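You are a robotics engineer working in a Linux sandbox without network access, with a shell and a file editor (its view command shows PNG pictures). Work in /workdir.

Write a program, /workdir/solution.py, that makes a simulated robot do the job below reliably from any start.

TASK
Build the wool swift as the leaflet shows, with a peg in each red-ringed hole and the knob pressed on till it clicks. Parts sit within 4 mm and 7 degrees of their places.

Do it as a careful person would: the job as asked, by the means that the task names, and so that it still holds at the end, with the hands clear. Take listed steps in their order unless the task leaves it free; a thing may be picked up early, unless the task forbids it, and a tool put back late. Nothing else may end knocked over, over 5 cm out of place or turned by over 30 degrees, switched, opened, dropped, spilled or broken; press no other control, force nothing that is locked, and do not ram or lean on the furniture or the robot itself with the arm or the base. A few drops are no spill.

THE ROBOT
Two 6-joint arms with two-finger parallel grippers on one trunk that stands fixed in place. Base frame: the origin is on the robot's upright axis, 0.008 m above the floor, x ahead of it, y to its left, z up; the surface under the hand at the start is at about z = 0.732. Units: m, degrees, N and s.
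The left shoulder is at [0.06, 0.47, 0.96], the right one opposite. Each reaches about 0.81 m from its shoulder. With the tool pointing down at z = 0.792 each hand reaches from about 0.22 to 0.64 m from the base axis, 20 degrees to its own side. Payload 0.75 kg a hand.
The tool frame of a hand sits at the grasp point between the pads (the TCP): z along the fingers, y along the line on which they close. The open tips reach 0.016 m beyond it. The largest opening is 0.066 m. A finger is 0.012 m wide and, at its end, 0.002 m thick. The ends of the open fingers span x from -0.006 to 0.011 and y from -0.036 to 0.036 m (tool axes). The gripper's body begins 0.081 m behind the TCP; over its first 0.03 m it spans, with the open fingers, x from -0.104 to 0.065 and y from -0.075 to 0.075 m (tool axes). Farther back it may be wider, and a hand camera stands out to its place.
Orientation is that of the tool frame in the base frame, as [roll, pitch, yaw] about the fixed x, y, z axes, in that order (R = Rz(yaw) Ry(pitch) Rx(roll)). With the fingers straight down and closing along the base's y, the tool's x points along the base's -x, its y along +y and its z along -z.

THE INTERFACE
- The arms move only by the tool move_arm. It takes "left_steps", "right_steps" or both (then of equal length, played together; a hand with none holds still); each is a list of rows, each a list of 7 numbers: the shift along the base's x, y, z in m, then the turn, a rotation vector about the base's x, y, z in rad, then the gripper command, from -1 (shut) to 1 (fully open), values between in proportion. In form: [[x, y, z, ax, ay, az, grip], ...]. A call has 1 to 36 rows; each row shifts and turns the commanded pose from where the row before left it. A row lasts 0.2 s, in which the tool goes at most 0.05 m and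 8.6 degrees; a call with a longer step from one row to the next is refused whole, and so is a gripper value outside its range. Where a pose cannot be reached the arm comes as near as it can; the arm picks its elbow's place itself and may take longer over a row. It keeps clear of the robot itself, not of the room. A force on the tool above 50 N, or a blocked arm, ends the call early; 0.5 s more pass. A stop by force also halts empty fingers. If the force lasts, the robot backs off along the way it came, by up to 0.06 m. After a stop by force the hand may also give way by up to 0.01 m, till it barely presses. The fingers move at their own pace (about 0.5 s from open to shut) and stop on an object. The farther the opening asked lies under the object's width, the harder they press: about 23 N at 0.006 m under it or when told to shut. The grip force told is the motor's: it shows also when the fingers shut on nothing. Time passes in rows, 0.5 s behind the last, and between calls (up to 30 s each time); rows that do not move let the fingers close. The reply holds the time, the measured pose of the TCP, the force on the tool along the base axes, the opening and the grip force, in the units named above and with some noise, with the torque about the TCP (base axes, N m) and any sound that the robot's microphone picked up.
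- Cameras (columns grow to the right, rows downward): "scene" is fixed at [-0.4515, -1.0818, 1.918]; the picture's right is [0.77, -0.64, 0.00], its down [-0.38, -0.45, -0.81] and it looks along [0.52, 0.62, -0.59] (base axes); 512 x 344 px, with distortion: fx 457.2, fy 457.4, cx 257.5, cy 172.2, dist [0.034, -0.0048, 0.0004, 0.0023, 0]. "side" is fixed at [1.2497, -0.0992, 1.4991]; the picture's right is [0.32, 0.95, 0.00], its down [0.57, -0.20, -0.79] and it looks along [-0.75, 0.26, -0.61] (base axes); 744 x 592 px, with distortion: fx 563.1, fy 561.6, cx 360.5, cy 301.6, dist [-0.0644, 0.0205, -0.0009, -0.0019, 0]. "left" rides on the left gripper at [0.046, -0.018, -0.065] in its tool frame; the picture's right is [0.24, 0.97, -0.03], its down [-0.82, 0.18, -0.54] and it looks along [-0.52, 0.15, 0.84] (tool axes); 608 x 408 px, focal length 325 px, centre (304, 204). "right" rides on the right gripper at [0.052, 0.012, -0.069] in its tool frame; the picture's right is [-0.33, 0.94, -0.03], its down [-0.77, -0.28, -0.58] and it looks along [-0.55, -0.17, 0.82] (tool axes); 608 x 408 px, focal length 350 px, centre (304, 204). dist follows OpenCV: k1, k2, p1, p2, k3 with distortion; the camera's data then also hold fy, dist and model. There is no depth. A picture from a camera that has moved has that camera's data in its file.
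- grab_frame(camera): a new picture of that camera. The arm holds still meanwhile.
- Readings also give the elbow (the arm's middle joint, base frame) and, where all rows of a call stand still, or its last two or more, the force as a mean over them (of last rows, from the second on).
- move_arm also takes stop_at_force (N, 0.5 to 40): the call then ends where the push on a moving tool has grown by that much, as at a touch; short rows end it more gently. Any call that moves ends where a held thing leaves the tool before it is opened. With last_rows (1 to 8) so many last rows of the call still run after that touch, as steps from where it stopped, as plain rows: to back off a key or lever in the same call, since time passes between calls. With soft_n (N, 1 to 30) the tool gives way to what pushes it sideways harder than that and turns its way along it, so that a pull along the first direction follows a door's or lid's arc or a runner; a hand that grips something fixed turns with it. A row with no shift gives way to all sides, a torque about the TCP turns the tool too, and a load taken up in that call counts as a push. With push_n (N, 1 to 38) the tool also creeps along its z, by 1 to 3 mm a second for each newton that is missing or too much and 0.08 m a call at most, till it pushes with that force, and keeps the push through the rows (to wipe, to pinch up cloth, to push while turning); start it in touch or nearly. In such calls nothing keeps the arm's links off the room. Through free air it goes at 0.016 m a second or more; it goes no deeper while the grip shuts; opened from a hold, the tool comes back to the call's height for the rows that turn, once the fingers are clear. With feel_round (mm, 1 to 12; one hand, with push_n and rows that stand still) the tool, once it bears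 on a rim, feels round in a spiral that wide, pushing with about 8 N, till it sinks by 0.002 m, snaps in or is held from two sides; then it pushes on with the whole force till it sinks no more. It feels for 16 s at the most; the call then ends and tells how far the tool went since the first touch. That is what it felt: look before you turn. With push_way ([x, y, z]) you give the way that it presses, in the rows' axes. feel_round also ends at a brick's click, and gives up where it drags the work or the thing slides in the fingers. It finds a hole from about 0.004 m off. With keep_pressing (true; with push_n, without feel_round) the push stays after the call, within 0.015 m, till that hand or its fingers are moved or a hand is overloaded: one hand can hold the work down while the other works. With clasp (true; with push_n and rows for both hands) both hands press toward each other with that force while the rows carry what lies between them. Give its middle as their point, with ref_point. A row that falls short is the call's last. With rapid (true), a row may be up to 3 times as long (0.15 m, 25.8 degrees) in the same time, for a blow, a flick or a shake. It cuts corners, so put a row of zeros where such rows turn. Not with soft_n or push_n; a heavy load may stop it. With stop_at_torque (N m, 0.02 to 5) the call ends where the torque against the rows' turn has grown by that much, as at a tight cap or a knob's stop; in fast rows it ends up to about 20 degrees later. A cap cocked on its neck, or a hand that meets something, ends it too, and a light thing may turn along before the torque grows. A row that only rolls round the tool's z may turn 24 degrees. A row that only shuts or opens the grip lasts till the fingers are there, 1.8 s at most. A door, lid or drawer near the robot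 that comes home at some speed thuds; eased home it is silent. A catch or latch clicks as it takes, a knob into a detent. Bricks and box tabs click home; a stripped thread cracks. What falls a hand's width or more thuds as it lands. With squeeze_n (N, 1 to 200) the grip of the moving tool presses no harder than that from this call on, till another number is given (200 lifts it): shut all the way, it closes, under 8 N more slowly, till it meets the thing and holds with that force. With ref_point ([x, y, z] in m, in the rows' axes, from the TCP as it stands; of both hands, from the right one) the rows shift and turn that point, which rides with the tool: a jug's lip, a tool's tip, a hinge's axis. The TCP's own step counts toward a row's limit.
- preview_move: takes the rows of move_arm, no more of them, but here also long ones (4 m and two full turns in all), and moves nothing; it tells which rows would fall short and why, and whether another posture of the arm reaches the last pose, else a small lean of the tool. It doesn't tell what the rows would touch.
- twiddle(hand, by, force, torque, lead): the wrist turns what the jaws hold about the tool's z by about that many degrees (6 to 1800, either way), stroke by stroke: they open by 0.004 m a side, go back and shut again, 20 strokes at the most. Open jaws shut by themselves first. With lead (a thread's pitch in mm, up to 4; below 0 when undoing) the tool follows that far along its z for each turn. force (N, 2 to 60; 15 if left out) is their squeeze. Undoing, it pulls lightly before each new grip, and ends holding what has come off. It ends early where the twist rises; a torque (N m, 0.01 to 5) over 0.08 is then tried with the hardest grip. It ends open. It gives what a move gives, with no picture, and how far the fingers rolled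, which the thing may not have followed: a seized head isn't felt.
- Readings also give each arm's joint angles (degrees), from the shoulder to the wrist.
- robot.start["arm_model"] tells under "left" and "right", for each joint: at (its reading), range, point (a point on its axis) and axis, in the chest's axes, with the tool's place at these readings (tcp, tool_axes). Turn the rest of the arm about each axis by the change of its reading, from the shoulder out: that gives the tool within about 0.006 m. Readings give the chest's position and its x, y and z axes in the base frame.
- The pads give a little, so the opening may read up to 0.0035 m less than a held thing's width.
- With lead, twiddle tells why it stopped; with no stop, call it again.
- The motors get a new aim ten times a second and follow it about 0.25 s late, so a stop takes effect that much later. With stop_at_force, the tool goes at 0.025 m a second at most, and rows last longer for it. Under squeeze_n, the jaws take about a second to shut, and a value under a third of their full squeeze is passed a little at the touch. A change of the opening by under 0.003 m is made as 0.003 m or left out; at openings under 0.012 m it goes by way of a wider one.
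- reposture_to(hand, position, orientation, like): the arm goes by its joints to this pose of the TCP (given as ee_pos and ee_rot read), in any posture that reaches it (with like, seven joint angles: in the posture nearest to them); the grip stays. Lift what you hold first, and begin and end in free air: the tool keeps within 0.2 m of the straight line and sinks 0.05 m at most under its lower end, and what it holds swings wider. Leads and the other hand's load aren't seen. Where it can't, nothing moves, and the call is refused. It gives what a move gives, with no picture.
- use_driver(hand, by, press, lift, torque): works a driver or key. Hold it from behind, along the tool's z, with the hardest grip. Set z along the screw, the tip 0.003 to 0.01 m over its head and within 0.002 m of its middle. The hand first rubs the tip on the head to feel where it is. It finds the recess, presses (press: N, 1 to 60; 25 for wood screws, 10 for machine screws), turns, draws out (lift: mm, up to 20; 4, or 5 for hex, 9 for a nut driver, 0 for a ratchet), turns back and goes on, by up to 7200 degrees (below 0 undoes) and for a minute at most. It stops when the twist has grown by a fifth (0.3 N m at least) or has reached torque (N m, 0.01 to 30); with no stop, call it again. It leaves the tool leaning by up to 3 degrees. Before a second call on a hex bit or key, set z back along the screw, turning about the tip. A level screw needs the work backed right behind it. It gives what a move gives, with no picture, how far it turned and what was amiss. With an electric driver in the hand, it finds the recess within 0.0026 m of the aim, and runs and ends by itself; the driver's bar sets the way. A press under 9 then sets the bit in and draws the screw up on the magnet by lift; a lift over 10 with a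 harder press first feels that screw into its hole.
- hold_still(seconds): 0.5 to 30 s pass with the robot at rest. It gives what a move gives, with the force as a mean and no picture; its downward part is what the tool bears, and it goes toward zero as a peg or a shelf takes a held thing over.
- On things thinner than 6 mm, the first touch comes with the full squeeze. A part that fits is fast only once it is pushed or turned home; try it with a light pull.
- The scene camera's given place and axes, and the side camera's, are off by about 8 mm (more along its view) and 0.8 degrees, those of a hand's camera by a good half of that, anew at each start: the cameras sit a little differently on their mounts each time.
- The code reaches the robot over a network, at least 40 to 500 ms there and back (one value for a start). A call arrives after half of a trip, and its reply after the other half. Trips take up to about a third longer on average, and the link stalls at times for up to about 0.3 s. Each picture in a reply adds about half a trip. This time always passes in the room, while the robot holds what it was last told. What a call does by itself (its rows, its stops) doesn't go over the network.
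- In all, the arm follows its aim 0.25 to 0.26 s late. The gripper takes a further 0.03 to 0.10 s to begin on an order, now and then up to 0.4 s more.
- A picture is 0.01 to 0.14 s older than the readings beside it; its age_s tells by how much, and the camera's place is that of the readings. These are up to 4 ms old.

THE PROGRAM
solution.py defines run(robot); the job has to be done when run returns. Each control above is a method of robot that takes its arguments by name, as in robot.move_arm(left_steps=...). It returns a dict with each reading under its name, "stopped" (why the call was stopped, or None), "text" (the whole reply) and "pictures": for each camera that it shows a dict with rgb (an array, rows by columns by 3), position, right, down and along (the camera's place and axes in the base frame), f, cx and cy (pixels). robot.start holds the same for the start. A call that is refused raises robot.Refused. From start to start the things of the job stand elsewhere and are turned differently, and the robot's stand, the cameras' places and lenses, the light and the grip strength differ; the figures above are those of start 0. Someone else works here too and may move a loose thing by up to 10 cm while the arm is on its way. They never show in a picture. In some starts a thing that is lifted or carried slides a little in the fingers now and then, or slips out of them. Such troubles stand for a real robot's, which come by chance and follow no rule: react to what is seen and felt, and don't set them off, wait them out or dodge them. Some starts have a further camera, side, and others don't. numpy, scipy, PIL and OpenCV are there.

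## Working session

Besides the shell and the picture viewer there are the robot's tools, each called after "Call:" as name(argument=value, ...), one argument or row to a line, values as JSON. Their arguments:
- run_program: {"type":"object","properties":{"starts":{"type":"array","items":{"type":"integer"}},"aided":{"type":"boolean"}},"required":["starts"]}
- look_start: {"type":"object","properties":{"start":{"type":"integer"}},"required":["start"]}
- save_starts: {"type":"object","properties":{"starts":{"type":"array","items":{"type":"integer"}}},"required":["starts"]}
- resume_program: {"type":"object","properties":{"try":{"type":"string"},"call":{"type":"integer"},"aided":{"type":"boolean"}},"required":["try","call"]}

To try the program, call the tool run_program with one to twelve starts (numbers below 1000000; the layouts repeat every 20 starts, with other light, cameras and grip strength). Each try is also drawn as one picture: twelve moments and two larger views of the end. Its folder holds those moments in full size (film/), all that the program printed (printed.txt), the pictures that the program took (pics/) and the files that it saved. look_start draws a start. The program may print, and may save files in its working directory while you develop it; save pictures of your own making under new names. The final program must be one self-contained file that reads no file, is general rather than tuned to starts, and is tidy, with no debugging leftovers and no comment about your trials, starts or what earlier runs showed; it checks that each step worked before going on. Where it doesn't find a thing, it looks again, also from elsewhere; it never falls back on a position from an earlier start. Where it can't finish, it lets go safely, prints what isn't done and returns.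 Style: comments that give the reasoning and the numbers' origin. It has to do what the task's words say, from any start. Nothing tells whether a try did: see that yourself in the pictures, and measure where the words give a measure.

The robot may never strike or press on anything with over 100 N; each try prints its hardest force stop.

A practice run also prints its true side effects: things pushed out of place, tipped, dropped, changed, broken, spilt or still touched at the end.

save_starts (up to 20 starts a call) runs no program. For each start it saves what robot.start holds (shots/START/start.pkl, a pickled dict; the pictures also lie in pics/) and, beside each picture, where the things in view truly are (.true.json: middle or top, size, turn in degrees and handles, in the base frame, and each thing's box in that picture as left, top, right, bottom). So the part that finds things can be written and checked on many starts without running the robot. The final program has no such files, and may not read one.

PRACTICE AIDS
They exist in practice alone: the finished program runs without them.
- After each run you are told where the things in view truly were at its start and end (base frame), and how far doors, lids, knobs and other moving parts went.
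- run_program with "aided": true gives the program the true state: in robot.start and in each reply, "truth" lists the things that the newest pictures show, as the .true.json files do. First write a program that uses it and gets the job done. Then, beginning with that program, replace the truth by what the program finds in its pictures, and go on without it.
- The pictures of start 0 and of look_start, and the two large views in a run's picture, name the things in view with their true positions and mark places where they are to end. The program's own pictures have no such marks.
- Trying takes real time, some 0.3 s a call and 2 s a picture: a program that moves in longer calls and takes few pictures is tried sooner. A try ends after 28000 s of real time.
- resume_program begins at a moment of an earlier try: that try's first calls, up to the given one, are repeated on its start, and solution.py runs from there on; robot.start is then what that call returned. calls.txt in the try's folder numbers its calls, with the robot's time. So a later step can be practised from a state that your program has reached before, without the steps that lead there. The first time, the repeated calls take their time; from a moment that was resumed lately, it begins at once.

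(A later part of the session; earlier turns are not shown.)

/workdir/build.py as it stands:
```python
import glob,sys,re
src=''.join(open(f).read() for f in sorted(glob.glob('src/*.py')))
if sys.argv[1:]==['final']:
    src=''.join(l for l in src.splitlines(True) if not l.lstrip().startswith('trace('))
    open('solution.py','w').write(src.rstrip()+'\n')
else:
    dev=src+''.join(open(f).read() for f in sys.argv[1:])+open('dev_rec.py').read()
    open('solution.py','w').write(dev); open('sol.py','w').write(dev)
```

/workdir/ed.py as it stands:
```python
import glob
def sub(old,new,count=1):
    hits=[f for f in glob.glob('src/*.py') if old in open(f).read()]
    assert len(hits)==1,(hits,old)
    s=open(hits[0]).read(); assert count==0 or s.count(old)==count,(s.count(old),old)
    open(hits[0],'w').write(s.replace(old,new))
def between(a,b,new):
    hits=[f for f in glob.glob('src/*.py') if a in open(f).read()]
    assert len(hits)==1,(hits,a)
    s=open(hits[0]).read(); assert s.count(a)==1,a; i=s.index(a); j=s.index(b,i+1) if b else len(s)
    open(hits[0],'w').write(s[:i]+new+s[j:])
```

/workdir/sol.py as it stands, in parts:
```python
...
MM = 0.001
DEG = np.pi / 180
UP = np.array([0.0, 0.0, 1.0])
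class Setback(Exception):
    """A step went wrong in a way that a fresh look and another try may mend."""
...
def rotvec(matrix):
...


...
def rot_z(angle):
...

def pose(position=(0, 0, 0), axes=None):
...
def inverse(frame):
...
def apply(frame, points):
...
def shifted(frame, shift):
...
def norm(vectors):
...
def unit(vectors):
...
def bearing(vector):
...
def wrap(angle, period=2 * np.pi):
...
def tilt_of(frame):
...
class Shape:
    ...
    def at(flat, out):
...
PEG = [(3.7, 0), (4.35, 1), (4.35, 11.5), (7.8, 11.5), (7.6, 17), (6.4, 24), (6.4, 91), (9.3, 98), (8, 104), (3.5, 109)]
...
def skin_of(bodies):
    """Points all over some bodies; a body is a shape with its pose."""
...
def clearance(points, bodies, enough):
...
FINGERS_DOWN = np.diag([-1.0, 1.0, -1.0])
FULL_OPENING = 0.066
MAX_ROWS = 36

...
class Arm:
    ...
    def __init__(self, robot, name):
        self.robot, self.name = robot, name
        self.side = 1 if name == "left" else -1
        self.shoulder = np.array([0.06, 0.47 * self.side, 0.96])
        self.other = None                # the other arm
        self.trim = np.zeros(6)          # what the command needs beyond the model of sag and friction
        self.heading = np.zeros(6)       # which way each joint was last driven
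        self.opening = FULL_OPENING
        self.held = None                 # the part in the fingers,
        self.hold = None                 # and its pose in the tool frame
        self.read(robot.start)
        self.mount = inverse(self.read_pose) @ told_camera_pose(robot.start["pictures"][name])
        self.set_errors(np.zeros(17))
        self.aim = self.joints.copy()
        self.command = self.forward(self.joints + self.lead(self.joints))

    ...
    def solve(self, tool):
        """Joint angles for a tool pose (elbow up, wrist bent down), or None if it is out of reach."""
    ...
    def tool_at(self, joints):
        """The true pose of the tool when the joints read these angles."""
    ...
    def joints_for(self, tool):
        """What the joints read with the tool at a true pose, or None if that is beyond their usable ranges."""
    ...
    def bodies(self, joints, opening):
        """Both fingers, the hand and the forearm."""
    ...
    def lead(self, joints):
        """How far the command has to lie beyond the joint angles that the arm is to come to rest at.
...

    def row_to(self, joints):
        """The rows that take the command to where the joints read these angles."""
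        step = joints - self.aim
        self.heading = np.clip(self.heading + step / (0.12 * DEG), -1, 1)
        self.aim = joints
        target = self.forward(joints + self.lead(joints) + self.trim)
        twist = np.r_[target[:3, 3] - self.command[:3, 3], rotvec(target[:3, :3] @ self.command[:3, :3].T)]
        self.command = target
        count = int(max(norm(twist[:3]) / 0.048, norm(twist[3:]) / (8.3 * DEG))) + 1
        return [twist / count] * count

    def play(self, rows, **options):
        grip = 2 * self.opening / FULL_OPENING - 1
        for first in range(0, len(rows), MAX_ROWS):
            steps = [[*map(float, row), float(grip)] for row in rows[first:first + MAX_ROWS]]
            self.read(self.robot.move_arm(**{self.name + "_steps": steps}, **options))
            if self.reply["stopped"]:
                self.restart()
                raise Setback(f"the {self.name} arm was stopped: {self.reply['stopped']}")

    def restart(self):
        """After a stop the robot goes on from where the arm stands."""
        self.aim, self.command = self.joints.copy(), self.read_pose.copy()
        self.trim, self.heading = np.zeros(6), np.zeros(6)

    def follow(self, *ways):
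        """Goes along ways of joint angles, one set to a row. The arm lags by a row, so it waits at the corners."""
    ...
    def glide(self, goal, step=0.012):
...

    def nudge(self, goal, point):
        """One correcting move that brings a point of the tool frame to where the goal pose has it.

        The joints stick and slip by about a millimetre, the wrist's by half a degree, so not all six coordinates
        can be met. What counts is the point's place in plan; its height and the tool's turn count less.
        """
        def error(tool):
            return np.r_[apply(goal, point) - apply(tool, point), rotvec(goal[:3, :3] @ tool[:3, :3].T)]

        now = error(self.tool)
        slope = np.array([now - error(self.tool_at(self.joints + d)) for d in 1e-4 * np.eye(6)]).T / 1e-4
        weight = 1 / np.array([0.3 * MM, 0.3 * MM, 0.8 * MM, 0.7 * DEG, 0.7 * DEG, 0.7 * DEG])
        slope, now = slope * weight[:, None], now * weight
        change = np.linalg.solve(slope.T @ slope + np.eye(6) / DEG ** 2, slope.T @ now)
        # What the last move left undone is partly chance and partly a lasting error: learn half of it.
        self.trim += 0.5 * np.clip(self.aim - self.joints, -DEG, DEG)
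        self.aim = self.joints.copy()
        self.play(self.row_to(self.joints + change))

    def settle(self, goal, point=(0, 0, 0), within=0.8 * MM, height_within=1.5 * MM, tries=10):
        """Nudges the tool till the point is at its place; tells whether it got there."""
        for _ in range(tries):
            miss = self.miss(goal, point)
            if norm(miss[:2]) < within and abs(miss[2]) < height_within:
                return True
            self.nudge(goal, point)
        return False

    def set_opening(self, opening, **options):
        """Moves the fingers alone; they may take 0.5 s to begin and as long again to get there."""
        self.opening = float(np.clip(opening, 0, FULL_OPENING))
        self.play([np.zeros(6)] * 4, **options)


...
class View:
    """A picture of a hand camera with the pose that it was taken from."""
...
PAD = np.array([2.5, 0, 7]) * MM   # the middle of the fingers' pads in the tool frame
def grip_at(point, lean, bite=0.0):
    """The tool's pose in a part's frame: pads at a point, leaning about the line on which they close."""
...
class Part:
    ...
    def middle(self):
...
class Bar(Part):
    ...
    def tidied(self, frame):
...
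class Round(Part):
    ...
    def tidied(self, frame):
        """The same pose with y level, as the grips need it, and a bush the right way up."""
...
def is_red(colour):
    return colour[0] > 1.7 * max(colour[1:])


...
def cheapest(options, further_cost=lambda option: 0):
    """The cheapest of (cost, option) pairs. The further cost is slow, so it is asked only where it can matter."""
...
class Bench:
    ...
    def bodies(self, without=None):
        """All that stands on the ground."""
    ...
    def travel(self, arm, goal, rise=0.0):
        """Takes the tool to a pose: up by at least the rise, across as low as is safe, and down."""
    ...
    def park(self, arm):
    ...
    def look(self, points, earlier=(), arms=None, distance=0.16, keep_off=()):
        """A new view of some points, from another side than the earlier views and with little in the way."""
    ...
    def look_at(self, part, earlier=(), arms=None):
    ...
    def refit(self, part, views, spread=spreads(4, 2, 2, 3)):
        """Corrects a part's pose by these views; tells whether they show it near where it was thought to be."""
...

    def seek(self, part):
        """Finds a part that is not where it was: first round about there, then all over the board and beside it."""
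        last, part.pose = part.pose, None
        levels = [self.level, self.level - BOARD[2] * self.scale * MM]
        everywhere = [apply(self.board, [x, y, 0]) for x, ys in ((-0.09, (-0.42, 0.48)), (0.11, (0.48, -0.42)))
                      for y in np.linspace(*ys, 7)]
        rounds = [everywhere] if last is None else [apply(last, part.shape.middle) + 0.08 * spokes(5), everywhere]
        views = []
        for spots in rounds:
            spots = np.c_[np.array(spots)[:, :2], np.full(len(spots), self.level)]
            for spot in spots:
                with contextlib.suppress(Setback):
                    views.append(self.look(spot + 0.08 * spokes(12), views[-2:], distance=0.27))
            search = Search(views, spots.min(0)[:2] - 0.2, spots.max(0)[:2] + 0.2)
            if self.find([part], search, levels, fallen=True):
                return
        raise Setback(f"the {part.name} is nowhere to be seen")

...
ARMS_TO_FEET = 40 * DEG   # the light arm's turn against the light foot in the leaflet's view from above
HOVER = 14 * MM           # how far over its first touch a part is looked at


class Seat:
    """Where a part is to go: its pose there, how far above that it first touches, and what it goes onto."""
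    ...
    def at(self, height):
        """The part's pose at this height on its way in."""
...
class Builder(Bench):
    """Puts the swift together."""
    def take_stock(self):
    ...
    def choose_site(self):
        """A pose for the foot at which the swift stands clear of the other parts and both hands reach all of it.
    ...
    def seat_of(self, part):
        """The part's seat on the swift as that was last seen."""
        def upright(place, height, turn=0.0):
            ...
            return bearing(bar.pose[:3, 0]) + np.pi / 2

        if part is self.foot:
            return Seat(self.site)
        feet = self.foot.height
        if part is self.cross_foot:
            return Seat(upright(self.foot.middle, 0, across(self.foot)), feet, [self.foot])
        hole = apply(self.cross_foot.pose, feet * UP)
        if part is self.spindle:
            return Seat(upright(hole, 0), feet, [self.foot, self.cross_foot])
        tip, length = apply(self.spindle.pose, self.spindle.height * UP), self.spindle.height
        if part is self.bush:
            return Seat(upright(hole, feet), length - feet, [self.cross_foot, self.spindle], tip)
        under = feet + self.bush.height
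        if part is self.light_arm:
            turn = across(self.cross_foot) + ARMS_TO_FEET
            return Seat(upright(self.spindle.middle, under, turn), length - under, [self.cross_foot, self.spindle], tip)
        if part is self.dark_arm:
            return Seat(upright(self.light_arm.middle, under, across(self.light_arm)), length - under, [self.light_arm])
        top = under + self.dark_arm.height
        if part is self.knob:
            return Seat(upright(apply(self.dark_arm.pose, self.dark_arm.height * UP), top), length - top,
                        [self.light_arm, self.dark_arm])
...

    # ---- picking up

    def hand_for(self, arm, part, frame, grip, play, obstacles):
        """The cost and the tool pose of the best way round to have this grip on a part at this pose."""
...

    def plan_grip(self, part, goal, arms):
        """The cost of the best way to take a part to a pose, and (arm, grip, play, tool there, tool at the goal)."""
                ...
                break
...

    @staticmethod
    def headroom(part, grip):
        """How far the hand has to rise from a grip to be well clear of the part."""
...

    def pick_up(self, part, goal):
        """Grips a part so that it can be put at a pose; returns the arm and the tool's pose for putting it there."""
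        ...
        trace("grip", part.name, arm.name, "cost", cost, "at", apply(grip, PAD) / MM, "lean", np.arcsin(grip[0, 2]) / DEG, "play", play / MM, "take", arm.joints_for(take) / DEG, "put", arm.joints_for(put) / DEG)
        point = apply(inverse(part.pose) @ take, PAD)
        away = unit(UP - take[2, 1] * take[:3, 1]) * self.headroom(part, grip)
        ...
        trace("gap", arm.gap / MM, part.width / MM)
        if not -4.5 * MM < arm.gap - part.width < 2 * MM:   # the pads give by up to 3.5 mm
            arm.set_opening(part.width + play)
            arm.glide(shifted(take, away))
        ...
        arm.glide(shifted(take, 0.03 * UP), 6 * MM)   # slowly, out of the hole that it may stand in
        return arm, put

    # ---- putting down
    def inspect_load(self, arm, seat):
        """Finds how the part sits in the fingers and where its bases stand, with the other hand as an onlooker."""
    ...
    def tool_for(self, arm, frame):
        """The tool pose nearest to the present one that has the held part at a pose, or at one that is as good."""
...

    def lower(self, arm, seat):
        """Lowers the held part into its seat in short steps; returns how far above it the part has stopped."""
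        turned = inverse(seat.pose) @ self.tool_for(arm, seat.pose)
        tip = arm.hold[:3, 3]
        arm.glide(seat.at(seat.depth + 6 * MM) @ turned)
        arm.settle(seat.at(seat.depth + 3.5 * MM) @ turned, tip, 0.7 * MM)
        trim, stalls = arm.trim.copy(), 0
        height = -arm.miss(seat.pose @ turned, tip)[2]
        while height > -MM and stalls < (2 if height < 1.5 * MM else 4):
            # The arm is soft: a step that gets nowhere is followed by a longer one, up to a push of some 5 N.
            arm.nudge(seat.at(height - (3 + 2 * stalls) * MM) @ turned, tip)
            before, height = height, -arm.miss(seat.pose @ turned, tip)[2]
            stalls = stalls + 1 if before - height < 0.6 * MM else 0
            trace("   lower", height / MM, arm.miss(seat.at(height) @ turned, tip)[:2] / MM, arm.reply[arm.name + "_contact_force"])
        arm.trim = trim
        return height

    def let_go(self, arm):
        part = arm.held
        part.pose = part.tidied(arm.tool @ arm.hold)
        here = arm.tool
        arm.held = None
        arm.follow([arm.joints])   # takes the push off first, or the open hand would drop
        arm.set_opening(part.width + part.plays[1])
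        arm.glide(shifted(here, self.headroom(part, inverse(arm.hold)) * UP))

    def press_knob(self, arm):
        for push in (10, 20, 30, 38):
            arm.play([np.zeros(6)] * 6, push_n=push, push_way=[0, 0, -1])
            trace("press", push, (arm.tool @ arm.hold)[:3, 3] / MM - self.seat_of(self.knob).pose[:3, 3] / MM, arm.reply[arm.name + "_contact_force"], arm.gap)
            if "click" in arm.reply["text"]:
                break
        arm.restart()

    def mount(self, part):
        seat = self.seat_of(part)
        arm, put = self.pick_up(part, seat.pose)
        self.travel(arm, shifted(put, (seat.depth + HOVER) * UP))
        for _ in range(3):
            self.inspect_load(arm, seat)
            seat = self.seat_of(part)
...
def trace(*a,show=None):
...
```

View /workdir/start0/pics/000_side.png

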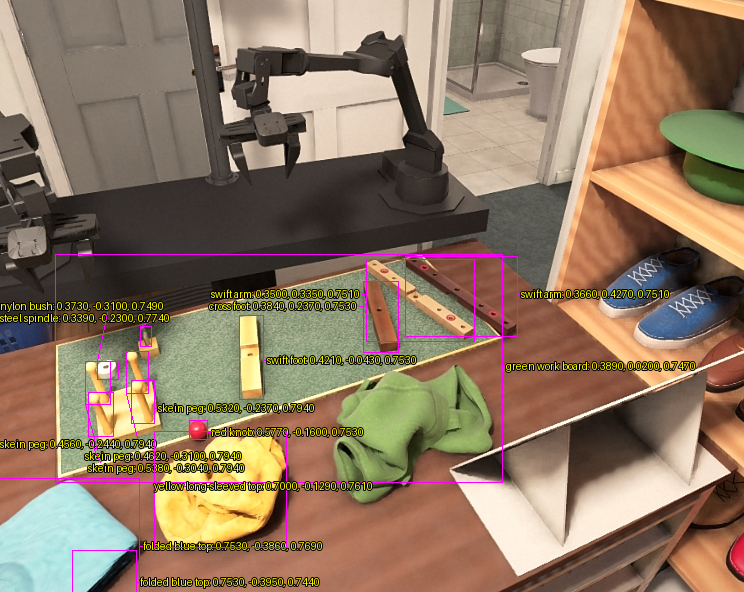

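```bash
cd /workdir && cat > e1.py <<'E'
from ed import *
sub('''FULL_OPENING = 0.066
''','''STIFFNESS = np.array([100, 230, 340, 75, 100, 10])   # of the joints in N m a radian, measured by pressing
FULL_OPENING = 0.066
''')
sub('''        self.hold = None                 # and its pose in the tool frame
''','''        self.hold = None                 # and its pose in the tool frame
        self.clicks = 0                  # how many were heard while this arm moved
''')
sub('''    def row_to(self, joints):
        """The rows that take the command to where the joints read these angles."""''','''    def row_to(self, joints, wind_up=0.0):
        """The rows that take the command to where the joints read these angles, and by the wind-up beyond."""''')
sub('self.lead(joints) + self.trim)','self.lead(joints) + self.trim + wind_up)')
between('''            if self.reply["stopped"]:''','''    def restart(self):''','''            self.clicks += any(sound in str(self.reply.get("heard")) for sound in ("click", "snap"))
            if self.reply["stopped"] or "out of reach" in self.reply["text"]:
                self.restart()
                raise Setback(f"the {self.name} arm did not get there: {self.reply['stopped'] or 'out of reach'}")

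''')
between('''    def nudge(self, goal, point):''','''    def settle(''','''    def nudge(self, goal, point, push=0):
        """One correcting move that brings a point of the tool frame to where the goal pose has it.

        The joints stick and slip by about a millimetre, the wrist's by half a degree, so not all six coordinates
        can be met. What counts is the point's place in plan; its height and the tool's turn count less.
        For a push (N) straight down, each joint is wound up by its share of it: merely aiming lower would drag
        the work outward, since the joints are unequally stiff.
        """
        def error(tool):
            return np.r_[apply(goal, point) - apply(tool, point), rotvec(goal[:3, :3] @ tool[:3, :3].T)]

        now = error(self.tool)
        slope = np.array([now - error(self.tool_at(self.joints + d)) for d in 1e-4 * np.eye(6)]).T / 1e-4
        weighted = slope.T / np.array([0.3 * MM, 0.3 * MM, 0.8 * MM, 0.7 * DEG, 0.7 * DEG, 0.7 * DEG]) ** 2
        cure = np.linalg.solve(weighted @ slope + np.eye(6) / DEG ** 2, weighted)
        # What the last move left undone is partly chance and partly a lasting error: learn half of it,
        # but not the height that the work holds the tool at.
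        undone = np.clip(self.aim - self.joints, -DEG, DEG)
        self.trim += 0.5 * (undone - cure[:, 2] * (slope[2] @ undone) if push else undone)
        self.aim = self.joints.copy()
        self.play(self.row_to(self.joints + cure @ now, -push * slope[2] / STIFFNESS))

''')
between('''    def settle(''','''    def set_opening(''','''    def settle(self, goal, point, within, height_within=1.5 * MM, tries=10):
        """Nudges the tool till the point is at its place."""
        for _ in range(tries):
            miss = self.miss(goal, point)
            if norm(miss[:2]) < within and abs(miss[2]) < height_within:
                break
            self.nudge(goal, point)

    def sink(self, way, point, top, bottom, pushes):
        """Lowers the tool in short steps along a way, which gives its pose by a height; returns the last height.

        It is lined up over the top, where it may first touch. It ends at the bottom, at a click, or when each of
        the pushes (N) in turn has failed to get it on.
        """
        def height():
            return -self.miss(way(0), point)[2]

        self.glide(way(top + 6 * MM))
        self.settle(way(top + 3.5 * MM), point, 0.7 * MM)
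        trim, clicks, stalls = self.trim.copy(), self.clicks, 0
        for _ in range(50):
            before = height()
            if before < bottom or stalls == len(pushes) or self.clicks > clicks:
                break
            push = pushes[stalls]
            self.nudge(way(before if push else max(before - 3 * MM, bottom - 1.5 * MM)), point, push)
            trace("   sink", push, height() / MM, self.miss(way(height()), point)[:2] / MM, self.reply[self.name + "_contact_force"])
            stalls = stalls + 1 if before - height() < (1.5 if push else 0.6) * MM else 0
            if not stalls and height() > bottom + 3 * MM:
                self.settle(way(height()), point, 1.3 * MM, tries=2)
        self.trim = trim
        return height()

''')
sub('''        self.play([np.zeros(6)] * 4, **options)
''','''        self.play([np.zeros(6)] * 4)

    def grips(self, part):
        """Whether the shut fingers stand as far apart as the part is wide; the pads give by up to 3.5 mm."""
        return -4.5 * MM < self.gap - part.width < 3 * MM
''')
sub('def set_opening(self, opening, **options):','def set_opening(self, opening):')
sub('def play(self, rows, **options):','def play(self, rows):')
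sub('''"_steps": steps}, **options))''','''"_steps": steps}))''')

# seats
sub('''HOVER = 14 * MM           # how far over its first touch a part is looked at
''','''HOVER = 14 * MM           # how far over its first touch a part is looked at
HOLE_FLOOR = 4            # mm of wood under the foot's blind hole
KNOB_GAP = 3.5            # mm between arms and knob: 4.8 as it rests on the spindle, 2 once it has clicked
''')
between('''        if part is self.spindle:
            return Seat(upright(hole, 0)''','''        if part is self.bush:''','''        floor = HOLE_FLOOR * self.scale * MM
        if part is self.spindle:
            return Seat(upright(hole, floor), feet - floor, [self.foot, self.cross_foot])
        tip, length = apply(self.spindle.pose, self.spindle.height * UP), floor + self.spindle.height
''')
between('''        top = under + self.dark_arm.height''','''    # ---- picking up''','''        arms = [self.light_arm, self.dark_arm]
        if part is self.knob:
            over = under + self.dark_arm.height + KNOB_GAP * self.scale * MM
            return Seat(upright(apply(self.dark_arm.pose, self.dark_arm.height * UP), over), length - over, arms)
        bar, place = self.rings[self.pegs.index(part)]
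        tenon = PEG[2][1] * self.scale * MM
        return Seat(pose(apply(bar.pose, [place, 0, bar.height]) - tenon * UP), tenon, arms)

    def is_seated(self, part):
        """Whether the part, as last seen, is within a little less than the 4 mm and 7 degrees that are asked."""
        offset = inverse(self.seat_of(part).pose) @ part.pose
        turn = abs(wrap(bearing(offset[:3, 0]), np.pi))
        trace("seated?", part.name, offset[:3, 3] / MM, "tilt", tilt_of(offset) / DEG, "turn", turn / DEG)
        if tilt_of(offset) > 6 * DEG or abs(offset[2, 3]) > 3.5 * MM:
            return False
        if part is self.foot:   # it need only be handy
            return self.cross_foot.mounted or (norm(offset[:2, 3]) < 8 * MM and turn < 6 * DEG)
        return norm(offset[:2, 3]) < 3.5 * MM and (turn < 6 * DEG or part not in (self.cross_foot, self.dark_arm))

''')
between('''    def plan_grip(self''','''    @staticmethod
    def headroom''','''    def plan_grip(self, part, start, goal):
        """The cost of the best way to take a part from a pose to another, and (arm, grip, play, tool at the start)."""
        obstacles = self.bodies(part)
        least, best = np.inf, None
        for (cost, grip), arm in itertools.product(sorted(part.grips(), key=lambda pair: pair[0]), self.arms):
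            if cost >= least:
                break
            cost += self.hand_for(arm, part, goal, grip, part.plays[1], obstacles)[0]
            for rank, play in enumerate(part.plays):
                if cost + 0.4 * rank ** 2 < least:
                    taking, take = self.hand_for(arm, part, start, grip, play, obstacles)
                    if cost + 0.4 * rank ** 2 + taking < least:
                        least, best = cost + 0.4 * rank ** 2 + taking, (arm, grip, play, take)
        return least, best

    def stopover(self, part, goal):
        """A free place on the felt to which a part can be moved as it lies, and from which it reaches the goal."""
        others = self.bodies(part)
        lowest = apply(part.pose, part.shape.corners)[:, 2].min()
        resting = shifted(part.pose, -np.r_[part.middle[:2], lowest])
        options = []
        for x, y, turn in itertools.product(np.linspace(-0.12, 0.12, 5), np.linspace(-0.36, 0.36, 13), range(0, 360, 30)):
            spot = apply(self.board, [x, y, 0])
            frame = pose(spot, rot_z(turn * DEG)) @ resting
            room = clearance(apply(frame, part.shape.skin), others, 0.06)
            inward = min(((arm.shoulder - spot)[:2] for arm in self.arms), key=norm)
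            if room > 0.02:   # best at half reach, with a lying part's top toward the shoulder
                options.append((((norm(inward) - 0.42) / 0.15) ** 2 + 1 - unit(inward) @ frame[:2, 2] + 0.06 / room, frame))
        for _, frame in sorted(options, key=lambda pair: pair[0])[:12]:
            if self.plan_grip(part, part.pose, frame)[1] and self.plan_grip(part, frame, goal)[1]:
                return frame
        raise Setback(f"no grip takes the {part.name} to its seat")

''')
between('''    def pick_up(self, part, goal):''','''        point = apply(inverse(part.pose)''','''    def pick_up(self, part, views, arm, grip, play, take):
        """Grips a part that these views have shown, as planned, and lifts it."""
        trace("grip", part.name, arm.name, "at", apply(grip, PAD) / MM, "lean", np.arcsin(grip[0, 2]) / DEG, "play", play / MM, "take", arm.joints_for(take) / DEG)
''')
sub('''        if not -4.5 * MM < arm.gap - part.width < 2 * MM:   # the pads give by up to 3.5 mm
''','''        if not arm.grips(part):
''')
sub('''        return arm, put
''','')
between('''    def lower(self, arm, seat):''',None,'''    def lower(self, arm, seat):
        """Lowers the held part into its seat, with a light push at most; returns how far above it that ends."""
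        turned = inverse(seat.pose) @ self.tool_for(arm, seat.pose)
        pushes = (0, 0, 1.5, 3) if arm.held in self.pegs else (0, 0, 2, 4, 6)   # 11 N on an arm would tip the swift
        return arm.sink(lambda height: seat.at(height) @ turned, arm.hold[:3, 3], seat.depth, 0.5 * MM, pushes)

    def let_go(self, arm):
        part, here = arm.held, arm.tool
        arm.follow([arm.joints])   # takes the push off first, or the open hand would drop
        part.pose, arm.held = part.tidied(here @ arm.hold), None
        arm.set_opening(part.width + part.plays[1])
        arm.glide(shifted(here, self.headroom(part, inverse(arm.hold)) * UP))

    def put_down(self, arm, place=None):
        """Puts the held part into its seat, or at another place."""
        part = arm.held
        seat = place or self.seat_of(part)
        _, put = self.hand_for(arm, part, seat.pose, inverse(arm.hold), part.plays[1], self.bodies())
        if put is None:
            raise Setback(f"the {part.name} cannot be put there as it is held")
        trace("put", arm.joints_for(put) / DEG)
        self.park(arm.other)
        self.travel(arm, shifted(put, (seat.depth + HOVER) * UP))
        for _ in range(3):
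            self.inspect_load(arm, seat)
            seat = place or self.seat_of(part)
            if self.lower(arm, seat) < max(3 * MM, seat.depth - 6 * MM):   # once it is well in, it finds its own way
                self.let_go(arm)
                return
            arm.glide(self.tool_for(arm, seat.at(seat.depth + HOVER)), 6 * MM)
        raise Setback(f"the {part.name} does not go in")

    def press_knob(self):
        """Presses on the knob's dome, harder and harder, till it clicks. Fingers that grip it would slide."""
        knob, opening, tips = self.knob, 13 * MM, 8.5 * MM   # tips this far apart centre themselves on the dome
        options = []
        for arm, lean in itertools.product(self.arms, (0, 10, 20, 30)):
            grip = grip_at(knob.height * UP, lean * DEG, tips)
            cost, tool = self.hand_for(arm, knob, pose(knob.pose[:3, 3]), grip, opening - knob.width, self.bodies(knob))
            options.append((cost + (lean / 20) ** 2, (arm, tool)))
        _, choice = cheapest(options)
        if choice is None:
            raise Setback("no hand gets at the knob")
        arm, tool = choice
        trace("press", arm.name, arm.joints_for(tool) / DEG, tilt_of(tool) / DEG)
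        self.park(arm.other)
        arm.opening = opening
        self.travel(arm, shifted(tool, 0.03 * UP))
        arm.sink(lambda height: shifted(tool, height * UP), PAD + tips * UP, 2 * MM, -8 * MM, (0, *range(3, 40, 3)))
        arm.glide(shifted(tool, 0.03 * UP))

    # ---- the whole job

    def mount(self, part):
        """Does the next thing that it takes to have a part in its seat, and looks whether it is there now."""
        arm = next((arm for arm in self.arms if arm.held), None)
        if arm and arm.held is not part:
            self.put_down(arm, Seat(arm.held.pose, 0.025))
            return
        if not arm:
            views = self.locate(part, self.seat_of(part).pose)
            if not self.is_seated(part):
                goal = self.seat_of(part).pose
                _, plan = self.plan_grip(part, part.pose, goal)
                if plan is None:
                    place = self.stopover(part, goal)
                    _, plan = self.plan_grip(part, part.pose, place)
                    self.pick_up(part, views, *plan)
                    self.put_down(plan[0], Seat(place))
                    return
                self.pick_up(part, views, *plan)
                arm = plan[0]
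        if arm:
            self.put_down(arm)
            views = [View(arm), View(arm.other)]
            if not all([self.refit(each, views) for each in (*self.seat_of(part).bases, part)]) or not self.is_seated(part):
                return
        if part is self.knob and not self.clicked:
            self.press_knob()
        part.mounted = part is not self.knob or self.clicked

    @property
    def clicked(self):
        return any(arm.clicks for arm in self.arms)

    def check_swift(self):
        """Looks the swift over; what is not seen in its seat has to be mounted anew."""
        mounted = [part for part in self.parts if part.mounted]
        covered = (self.spindle, self.bush) if self.light_arm.mounted else ()
        views = []
        for _ in range(3 if mounted else 0):
            views.append(self.look(skin_of([part.body for part in mounted]), views, distance=0.28))
        for part in mounted:
            if part in self.pegs:
                part.pose = self.seat_of(part).pose   # it rides on the arms, which may have turned
            part.mounted = part in covered or (self.refit(part, views) and self.is_seated(part))

    def recover(self):
        """After a setback: sees whether a hand still holds its part, and takes the hands out of the way."""
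        for arm in self.arms:
            if arm.held:
                arm.set_opening(0)
                if not arm.grips(arm.held):
                    trace("DROPPED", arm.held.name)
                    under = arm.tool @ arm.hold
                    arm.held.pose, arm.held = shifted(under, (self.level - under[2, 3]) * UP), None
            if arm.tool[2, 3] < self.level + 0.15:
                arm.glide(shifted(arm.tool, 0.05 * UP))
        for arm in self.arms:
            self.park(arm)

    def build(self):
        self.take_stock()
        self.site = self.choose_site()
        right = self.arms[1]
        self.pegs.sort(key=lambda peg: norm(peg.middle - right.shoulder))
        self.parts[-4:] = self.pegs
        upset = False
        for _ in range(30):   # eleven parts, and the rest for mending
            try:
                if upset:
                    self.recover()
                if upset or all(part.mounted for part in self.parts):
                    self.check_swift()
                upset = False
                part = next((part for part in self.parts if not part.mounted), None)
                if part is None:
                    break
                if part is self.knob:
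                    self.rings.sort(key=lambda ring: -norm(apply(ring[0].pose, [ring[1], 0, 0]) - right.shoulder))
                self.mount(part)
            except Setback as setback:
                trace("SETBACK", setback)
                upset = True
        for arm in self.arms:
            self.park(arm)
        trace("END", [part.name for part in self.parts if not part.mounted])


def run(robot):
    Builder(robot).build()
''')
sub('''    def seek(self, part):''','''    def locate(self, part, likely):
        """Looks at a part from two sides, after seeking it if need be, and returns those views."""
        for _ in range(2):
            views = [self.look_at(part)]
            views.append(self.look_at(part, views, [views[0].arm]))
            if self.refit(part, views):
                return views
            self.seek(part)
        raise Setback(f"the {part.name} cannot be made out")

    def seek(self, part):''')
sub('colour[0] > 1.7 * max(colour[1:])','colour[0] > 1.5 * max(colour[1:])')
E
python e1.py && python build.py && python -c "import sol"
```

```text
(no output)
```

Call:
run_program(
  starts=[0,25],
  aided=true,
)

```text
start 0: the program ran to its end; ended at 1393 s after 804 calls; force stops 5, the hardest at 65 N; side effects: none; picture: runs/010_start0/film.png
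truly, at the start (base frame, m): swift foot middle [0.421, -0.043, 0.753], turned -8.0 degrees; cross foot middle [0.384, 0.237, 0.753], turned 170.0 degrees; steel spindle middle [0.339, -0.23, 0.774], turned 174.0 degrees; nylon bush middle [0.373, -0.31, 0.749], turned -36.0 degrees; swift arm middle [0.35, 0.335, 0.751], turned -161.0 degrees; swift arm middle [0.366, 0.427, 0.751], turned -162.0 degrees; skein peg middle [0.456, -0.244, 0.794], turned -178.0 degrees; skein peg middle [0.532, -0.237, 0.794], turned 43.0 degrees; skein peg middle [0.462, -0.31, 0.794], turned -59.0 degrees; skein peg middle [0.538, -0.304, 0.794], turned 146.0 degrees; red knob middle [0.577, -0.16, 0.753], turned 172.0 degrees; green work board middle [0.389, 0.02, 0.747], turned -85.0 degrees; folded blue top middle [0.753, -0.386, 0.769]; yellow long-sleeved top middle [0.7, -0.129, 0.761], its own corners (two of the hem, then the upper outer ends) [[0.673, -0.212, 0.733], [0.618, -0.075, 0.735], [0.686, -0.034, 0.742], [0.72, -0.124, 0.735]], the middle of its top edge [0.737, -0.098, 0.756], 17% lying open; folded blue top middle [0.753, -0.395, 0.744]
truly, at the end (base frame, m): swift foot middle [0.382, 0.024, 0.753], turned 55.0 degrees; cross foot middle [0.381, 0.024, 0.753], turned 145.0 degrees; steel spindle middle [0.38, 0.025, 0.778], turned 133.0 degrees; nylon bush middle [0.381, 0.025, 0.772], turned 25.0 degrees; swift arm middle [0.379, 0.025, 0.789], turned 103.0 degrees; swift arm middle [0.379, 0.025, 0.789], turned 14.0 degrees; skein peg middle [0.48, 0.117, 0.75], turned -168.0 degrees; skein peg middle [0.416, -0.048, 0.762], turned 52.0 degrees; skein peg middle [0.217, 0.341, 0.75], turned -149.0 degrees; skein peg middle [0.252, -0.106, 0.749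], turned -164.0 degrees; red knob middle [0.378, 0.026, 0.813], turned -88.0 degrees; green work board middle [0.389, 0.02, 0.747], turned -85.0 degrees
 3]
                                ~~~~~^^^^^^^^
TypeError: 'NoneType' object is not subscriptable

start 25: the program ran to its end; ended at 1173 s after 653 calls; force stops 1, the hardest at 60 N; side effects: none; picture: runs/010_start25/film.png
truly, at the start (base frame, m): swift foot middle [0.526, 0.096, 0.765], turned -13.0 degrees; cross foot middle [0.482, 0.346, 0.765], turned 11.0 degrees; steel spindle middle [0.395, -0.188, 0.786], turned -29.0 degrees; nylon bush middle [0.452, -0.14, 0.761], turned -161.0 degrees; swift arm middle [0.483, 0.499, 0.753], turned -179.0 degrees; swift arm middle [0.506, 0.41, 0.763], turned -169.0 degrees; skein peg middle [0.508, -0.214, 0.806], turned 41.0 degrees; skein peg middle [0.584, -0.216, 0.806], turned -99.0 degrees; skein peg middle [0.507, -0.281, 0.806], turned 174.0 degrees; skein peg middle [0.582, -0.283, 0.806], turned -140.0 degrees; red knob middle [0.38, -0.103, 0.765], turned -138.0 degrees; green work board middle [0.472, 0.052, 0.759], turned -91.0 degrees
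truly, at the end (base frame, m): swift foot middle [0.442, 0.069, 0.765], turned -109.0 degrees; cross foot middle [0.441, 0.069, 0.765], turned -20.0 degrees; steel spindle middle [0.441, 0.069, 0.79], turned 44.0 degrees; nylon bush middle [0.441, 0.069, 0.784], turned -103.0 degrees; swift arm middle [0.441, 0.068, 0.801], turned 111.0 degrees; swift arm middle [0.44, 0.068, 0.801], turned 21.0 degrees; skein peg middle [0.402, 0.168, 0.85], turned 118.0 degrees; skein peg middle [0.34, 0.03, 0.849], turned -73.0 degrees; skein peg middle [0.489, 0.102, 0.818], turned 95.0 degrees; skein peg middle [0.479, -0.032, 0.85], turned -135.0 degrees; red knob middle [0.44, 0.068, 0.824], turned -81.0 degrees; green work board middle [0.472, 0.052, 0.759], turned -91.0 degrees
truly, parts that move: brown pizza box lid flap turns from 90 (shut) to 0 (open) degrees: -0 at the start, -0 to -0 on the way, -0 at the end; brown pizza box right lid wing turns from 90 (shut) to 0 (open) degrees: 0 at the start, 0 to 0 on the way, 0 at the end
 3]
                                ~~~~~^^^^^^^^
TypeError: 'NoneType' object is not subscriptable
```

```bash
cd /workdir; for r in 0 25; do echo == $r; grep -v -e candidate -e refit -e sink -e calibration -e found -e 'take miss' runs/010_start$r/trace.txt | cut -c1-170 | awk '/grip knob/{p=1} p' | head -60; tail -1 runs/010_start$r/trace.txt; done
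```

```text
== 0
[335] grip knob right at [ 0.  0. 15.] lean 30.0 play 20.0 take [ 39.   57.9  57.3 -30.5  56.1  81.2]
[342] gap 27.7 28.706
[343] put [ 48.   40.3  80.3  31.4  40.5 -62.7]
[347] hold knob support 0.562 state [ 2.2  0.3  0.8 -0.1 -4.1  0.1  0. ] doubt 0.593 #66
[368] seated? knob [ 0.214 -0.106  0.6  ] tilt 0.943 turn 38.198
[368] press left [54.1 44.3 64.1  2.2 60.5 -8. ] 170.0
[381] REPLY move_arm None ['heard: snap']
[387] seated? peg 4 [  70.1 -419.   -44.5] tilt 0.305 turn 25.699
[387] grip peg 4 right at [ 0.  0. 50.] lean 30.0 play 20.0 take [   8.9   27.5  111.3   47.    40.7 -106.6]
[394] gap 11.0 12.248
[395] put [60.  53.3 50.7  0.1 46.   0.2]
[399] hold peg 4 support 0.549 state [ 0.143 -0.062  0.013  0.76  -0.078 -0.448  0.   ] doubt 0.408 #77
[422] seated? peg 4 [-0.186  0.157  0.15 ] tilt 0.374 turn 53.998
[427] seated? peg 3 [ -44.2 -242.6  -43.1] tilt 0.172 turn 81.622
[427] grip peg 3 right at [ 0.  0. 50.] lean 30.0 play 20.0 take [ 20.7  26.4 113.4  50.7  27.7 -89. ]
[436] gap 11.1 12.248
[437] put [47.1 47.3 62.7 -1.5 40.1  3.2]
[441] hold peg 3 support 0.546 state [ 1.1  0.1  1.7  0.5 -0.6 -0.3  0. ] doubt 0.285 #88
[469] seated? peg 3 [-0.305 -0.537 -1.064] tilt 0.322 turn 57.72
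[474] seated? peg 1 [ 255.3 -302.7  -42.8] tilt 0.178 turn 51.523
[474] grip peg 1 right at [ 0.  0. 50.] lean 10.0 play 20.0 take [ 16.9  37.4  86.1   8.3  49.  -41.4]
[481] gap 11.1 12.248
[482] put [ 67.8  38.   75.2 -10.1  63.4  72.3]
[486] hold peg 1 support 0.488 state [-1.3 -0.2  0.3  0.   0.  -0.   0. ] doubt 0.497 #99
[501] seated? peg 1 [-0.602 -0.025  0.225] tilt 0.297 turn 16.084
[506] seated? peg 2 [ 140.3 -129.5  -44.5] tilt 0.168 turn 70.868
[506] grip peg 2 right at [ 0.  0. 50.] lean 10.0 play 20.0 take [ 29.6  43.4  74.3 -10.6  59.4  75.9]
[515] gap 11.1 12.248
[516] put [50.5 31.4 87.1 -9.1 55.5 55.5]
[520] hold peg 2 support 0.593 state [ 1.5 -0.1 -0.2 -1.2 -1.8  0.2  0. ] doubt 0.409 #110
[530] REPLY move_arm None ['heard: thud']
[556] seated? peg 2 [-160.1   48.6  -38.8] tilt 88.794 turn 74.709
[556] grip peg 2 right at [-3.8  0.  77.2] lean 50.0 play 20.0 take [ 42.9  29.3 128.9  88.6  34.1  35.9]
[562] gap 11.0 12.248
[563] put [  28.4   35.4   89.2   55.1   69.7 -118.7]
[567] hold peg 2 support 0.496 state [-0.2  0.1  1.2  0.4  1.3 -0.4  0. ] doubt 0.565 #122
[569] hold peg 2 support 0.52 state [ 0.033  0.097 -0.119  0.131 -0.145 -0.114  0.   ] doubt 0.301 #125
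[569] SETBACK the left arm has no free way
[578] seated? foot [ 5.  -1.5 -0.4] tilt 0.603 turn 0.27
[578] seated? cross foot [ 0.675  0.191 -0.052] tilt 0.21 turn 0.073
[578] seated? knob [ 3.  -0.3  0.1] tilt 1.22 turn 79.309
[578] put [ 43.5  28.6 129.1  88.1  32.6  37.7]
[583] hold peg 2 support 0.548 state [ 0.759 -0.192 -0.177 -0.157 -0.387  0.199  0.   ] doubt 0.525 #136
[632] REPLY move_arm stopped in row 8 (left hand): the arm was blocked (forearm on something outside); the commanded pose is now the measured one ['the left forearm leant
[633] REPLY move_arm stopped in row 4 (left hand): the arm was blocked (forearm on something outside); the commanded pose is now the measured one ['the left forearm leant
[634] REPLY move_arm stopped in row 5 (left hand): the force on the tool passed its limit at 65 N (the readings are from after the stop); the commanded pose is now the me
[635] REPLY move_arm None ['hardest press of base, trunk or arm so far: 55 N', 'stops so far: 3, the hardest at 65 N']
[637] REPLY move_arm None ['hardest press of base, trunk or arm so far: 55 N', 'stops so far: 3, the hardest at 65 N']
[639] REPLY move_arm None ['hardest press of base, trunk or arm so far: 55 N', 'stops so far: 3, the hardest at 65 N']
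[641] REPLY move_arm None ['hardest press of base, trunk or arm so far: 55 N', 'stops so far: 3, the hardest at 65 N']
[642] SETBACK the light arm is nowhere to be seen
[643] REPLY move_arm None ['the left forearm leant on something, up to 12 N', 'hardest press of base, trunk or arm so far: 55 N', 'stops so far: 3, the hardest at 65 N']
[644] REPLY move_arm None ['the left forearm leant on something, up to 4 N', 'hardest press of base, trunk or arm so far: 55 N', 'stops so far: 3, the hardest at 65 N']
[645] REPLY move_arm stopped in row 5 (left hand): the force on the tool passed its limit at 50 N (the readings are from after the stop); the commanded pose is now the me
[645] SETBACK the left arm did not get there: stopped in row 5 (left hand): the force on the tool passed its limit at 50 N (the readings are from after the stop); the com
[646] REPLY move_arm None ['hardest press of base, trunk or arm so far: 55 N', 'stops so far: 4, the hardest at 65 N']
[647] REPLY move_arm stopped in row 5 (left hand): the force on the tool passed its limit at 50 N (the readings are from after the stop); the commanded pose is now the me
[647] SETBACK the left arm did not get there: stopped in row 5 (left hand): the force on the tool passed its limit at 50 N (the readings are from after the stop); the com
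[648] REPLY move_arm None ['hardest press of base, trunk or arm so far: 55 N', 'stops so far: 5, the hardest at 65 N']
[649] REPLY move_arm None ['hardest press of base, trunk or arm so far: 55 N', 'stops so far: 5, the hardest at 65 N']
[804] real time 1485.217 cpu 172.966
== 25
[343] grip knob right at [ 0.  0. 15.] lean 30.0 play 20.0 take [ 56.6  34.5 102.6 -39.   34.7  96.3]
[352] gap 27.4 28.776
[353] put [51.8 50.7 57.1 11.4 42.  -8.2]
[357] hold knob support 0.436 state [ 0.6  0.  -2.1 -0.1 -5.   0.   0. ] doubt 0.717 #67
[359] hold knob support 0.473 state [ 0.8  0.1 -2.4 -0.3 -2.4  0.1  0. ] doubt 0.501 #68
[379] seated? knob [ 1.3 -0.1  0.1] tilt 0.124 turn 69.738
[379] press left [ 46.9  48.9  52.8  -1.8  80.5 -84.4] 180.0
[402] REPLY move_arm None ['heard: snap']
[407] seated? peg 4 [ -37.6 -386.5  -45.9] tilt 0.665 turn 62.843
[407] grip peg 4 right at [ 0.  0. 74.] lean 50.0 play 20.0 take [   1.5   37.8   93.9   64.5   64.9 -122.9]
[416] gap 10.8 12.278
[417] put [49.3 61.8 35.3 -1.5 32.8 11.8]
[421] hold peg 4 support 0.561 state [ 0.085 -0.062  0.836  0.122  1.071 -0.188  0.   ] doubt 0.45 #79
[441] seated? peg 4 [-0.1  4.2  1. ] tilt 0.755 turn 76.972
[446] seated? peg 4 [-0.2  2.9  1.5] tilt 0.181 turn 15.415
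[450] seated? peg 2 [ 101.4 -385.3  -44.5] tilt 0.089 turn 45.942
[450] grip peg 2 right at [ 0.  0. 62.] lean 50.0 play 20.0 take [ 44.7  38.7  94.3 -58.8  54.9 122.1]
[460] gap 10.8 12.278
[461] put [ 64.1  56.1  49.2 -25.7  29.8  43.4]
[465] hold peg 2 support 0.511 state [-0.881 -0.686 -1.108 -0.615 -0.453  0.739  0.   ] doubt 0.42 #91
[481] seated? peg 2 [1.1 3.1 1.2] tilt 0.886 turn 74.447
[486] seated? peg 3 [ 101.2 -247.4  -42.9] tilt 0.588 turn 23.308
[486] grip peg 3 right at [ 0.  0. 50.] lean 20.0 play 20.0 take [ 14.7  38.3  83.8  18.4  39.1 -28.9]
[493] gap 10.8 12.278
[494] put [43.8 42.4 66.4  6.2 50.8  1.7]
[498] hold peg 3 support 0.498 state [ 0.202 -0.01  -1.066 -0.362  1.167  0.13   0.   ] doubt 0.407 #102
[516] seated? peg 3 [-1.135  0.492 -0.844] tilt 0.634 turn 39.717
[521] seated? peg 1 [ 242.9 -247.   -43.1] tilt 0.126 turn 11.098
[521] grip peg 1 right at [ 0.  0. 50.] lean 20.0 play 20.0 take [ 28.   45.1  70.5 -10.6  49.6  51.2]
[534] gap 10.8 12.278
[535] put [ 64.   40.   70.8 -12.1  56.8  60.3]
[539] hold peg 1 support 0.541 state [-1.   0.  -1.2  0.1  1.  -0.   0. ] doubt 0.368 #113
[554] seated? peg 1 [-0.147  1.087 -1.189] tilt 0.499 turn 47.785
[562] seated? foot [-0.1  4.7  0.8] tilt 0.56 turn 0.399
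[562] seated? cross foot [ 0.679  0.746 -0.327] tilt 1.755 turn 0.398
[562] seated? light arm [-1.2  1.4 -0.1] tilt 0.205 turn 0.622
[562] seated? dark arm [1.2 0.7 0.1] tilt 0.662 turn 0.111
[562] seated? knob [-1.8 -0.7 -1. ] tilt 0.709 turn 46.914
[562] seated? peg 2 [ 1.3 -0.5 -2.1] tilt 0.21 turn 22.864
[562] seated? peg 3 [-0.6  2.2 -1.5] tilt 0.576 turn 34.998
[562] seated? peg 1 [-0.1 -1.1 -1.9] tilt 0.802 turn 59.843
[592] SETBACK the peg 4 cannot be made out
[600] seated? foot [ 0.   4.5 -0.1] tilt 0.103 turn 0.03
[600] seated? cross foot [ 0.9  1.4 -0.6] tilt 0.461 turn 0.012
[600] seated? light arm [-0.8  1.2  0. ] tilt 0.557 turn 0.524
[600] seated? dark arm [-0.487  0.028 -0.587] tilt 0.366 turn 0.021
[600] seated? knob [-0.175  0.22  -1.052] tilt 0.252 turn 14.509
[600] seated? peg 2 [ 0.9 -0.5 -2.1] tilt 0.216 turn 38.94
[600] seated? peg 3 [-0.5  2.3 -2.1] tilt 0.066 turn 1.903
[600] seated? peg 1 [ 1.7  0.3 -1.6] tilt 0.723 turn 50.751
[631] REPLY move_arm stopped in row 12 (left hand): the force on the tool passed its limit at 60 N (the readings are from after the stop); the commanded pose is now the m
[632] REPLY move_arm None ['stops so far: 1, the hardest at 60 N']
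[634] REPLY move_arm None ['stops so far: 1, the hardest at 60 N']
[636] REPLY move_arm None ['stops so far: 1, the hardest at 60 N']
[638] REPLY move_arm None ['stops so far: 1, the hardest at 60 N']
[640] REPLY move_arm None ['stops so far: 1, the hardest at 60 N']
[642] REPLY move_arm None ['stops so far: 1, the hardest at 60 N']
[643] SETBACK the peg 4 is nowhere to be seen
[644] REPLY move_arm None ['stops so far: 1, the hardest at 60 N']
[645] REPLY move_arm None ['stops so far: 1, the hardest at 60 N']
[653] real time 1299.882 cpu 136.7
```

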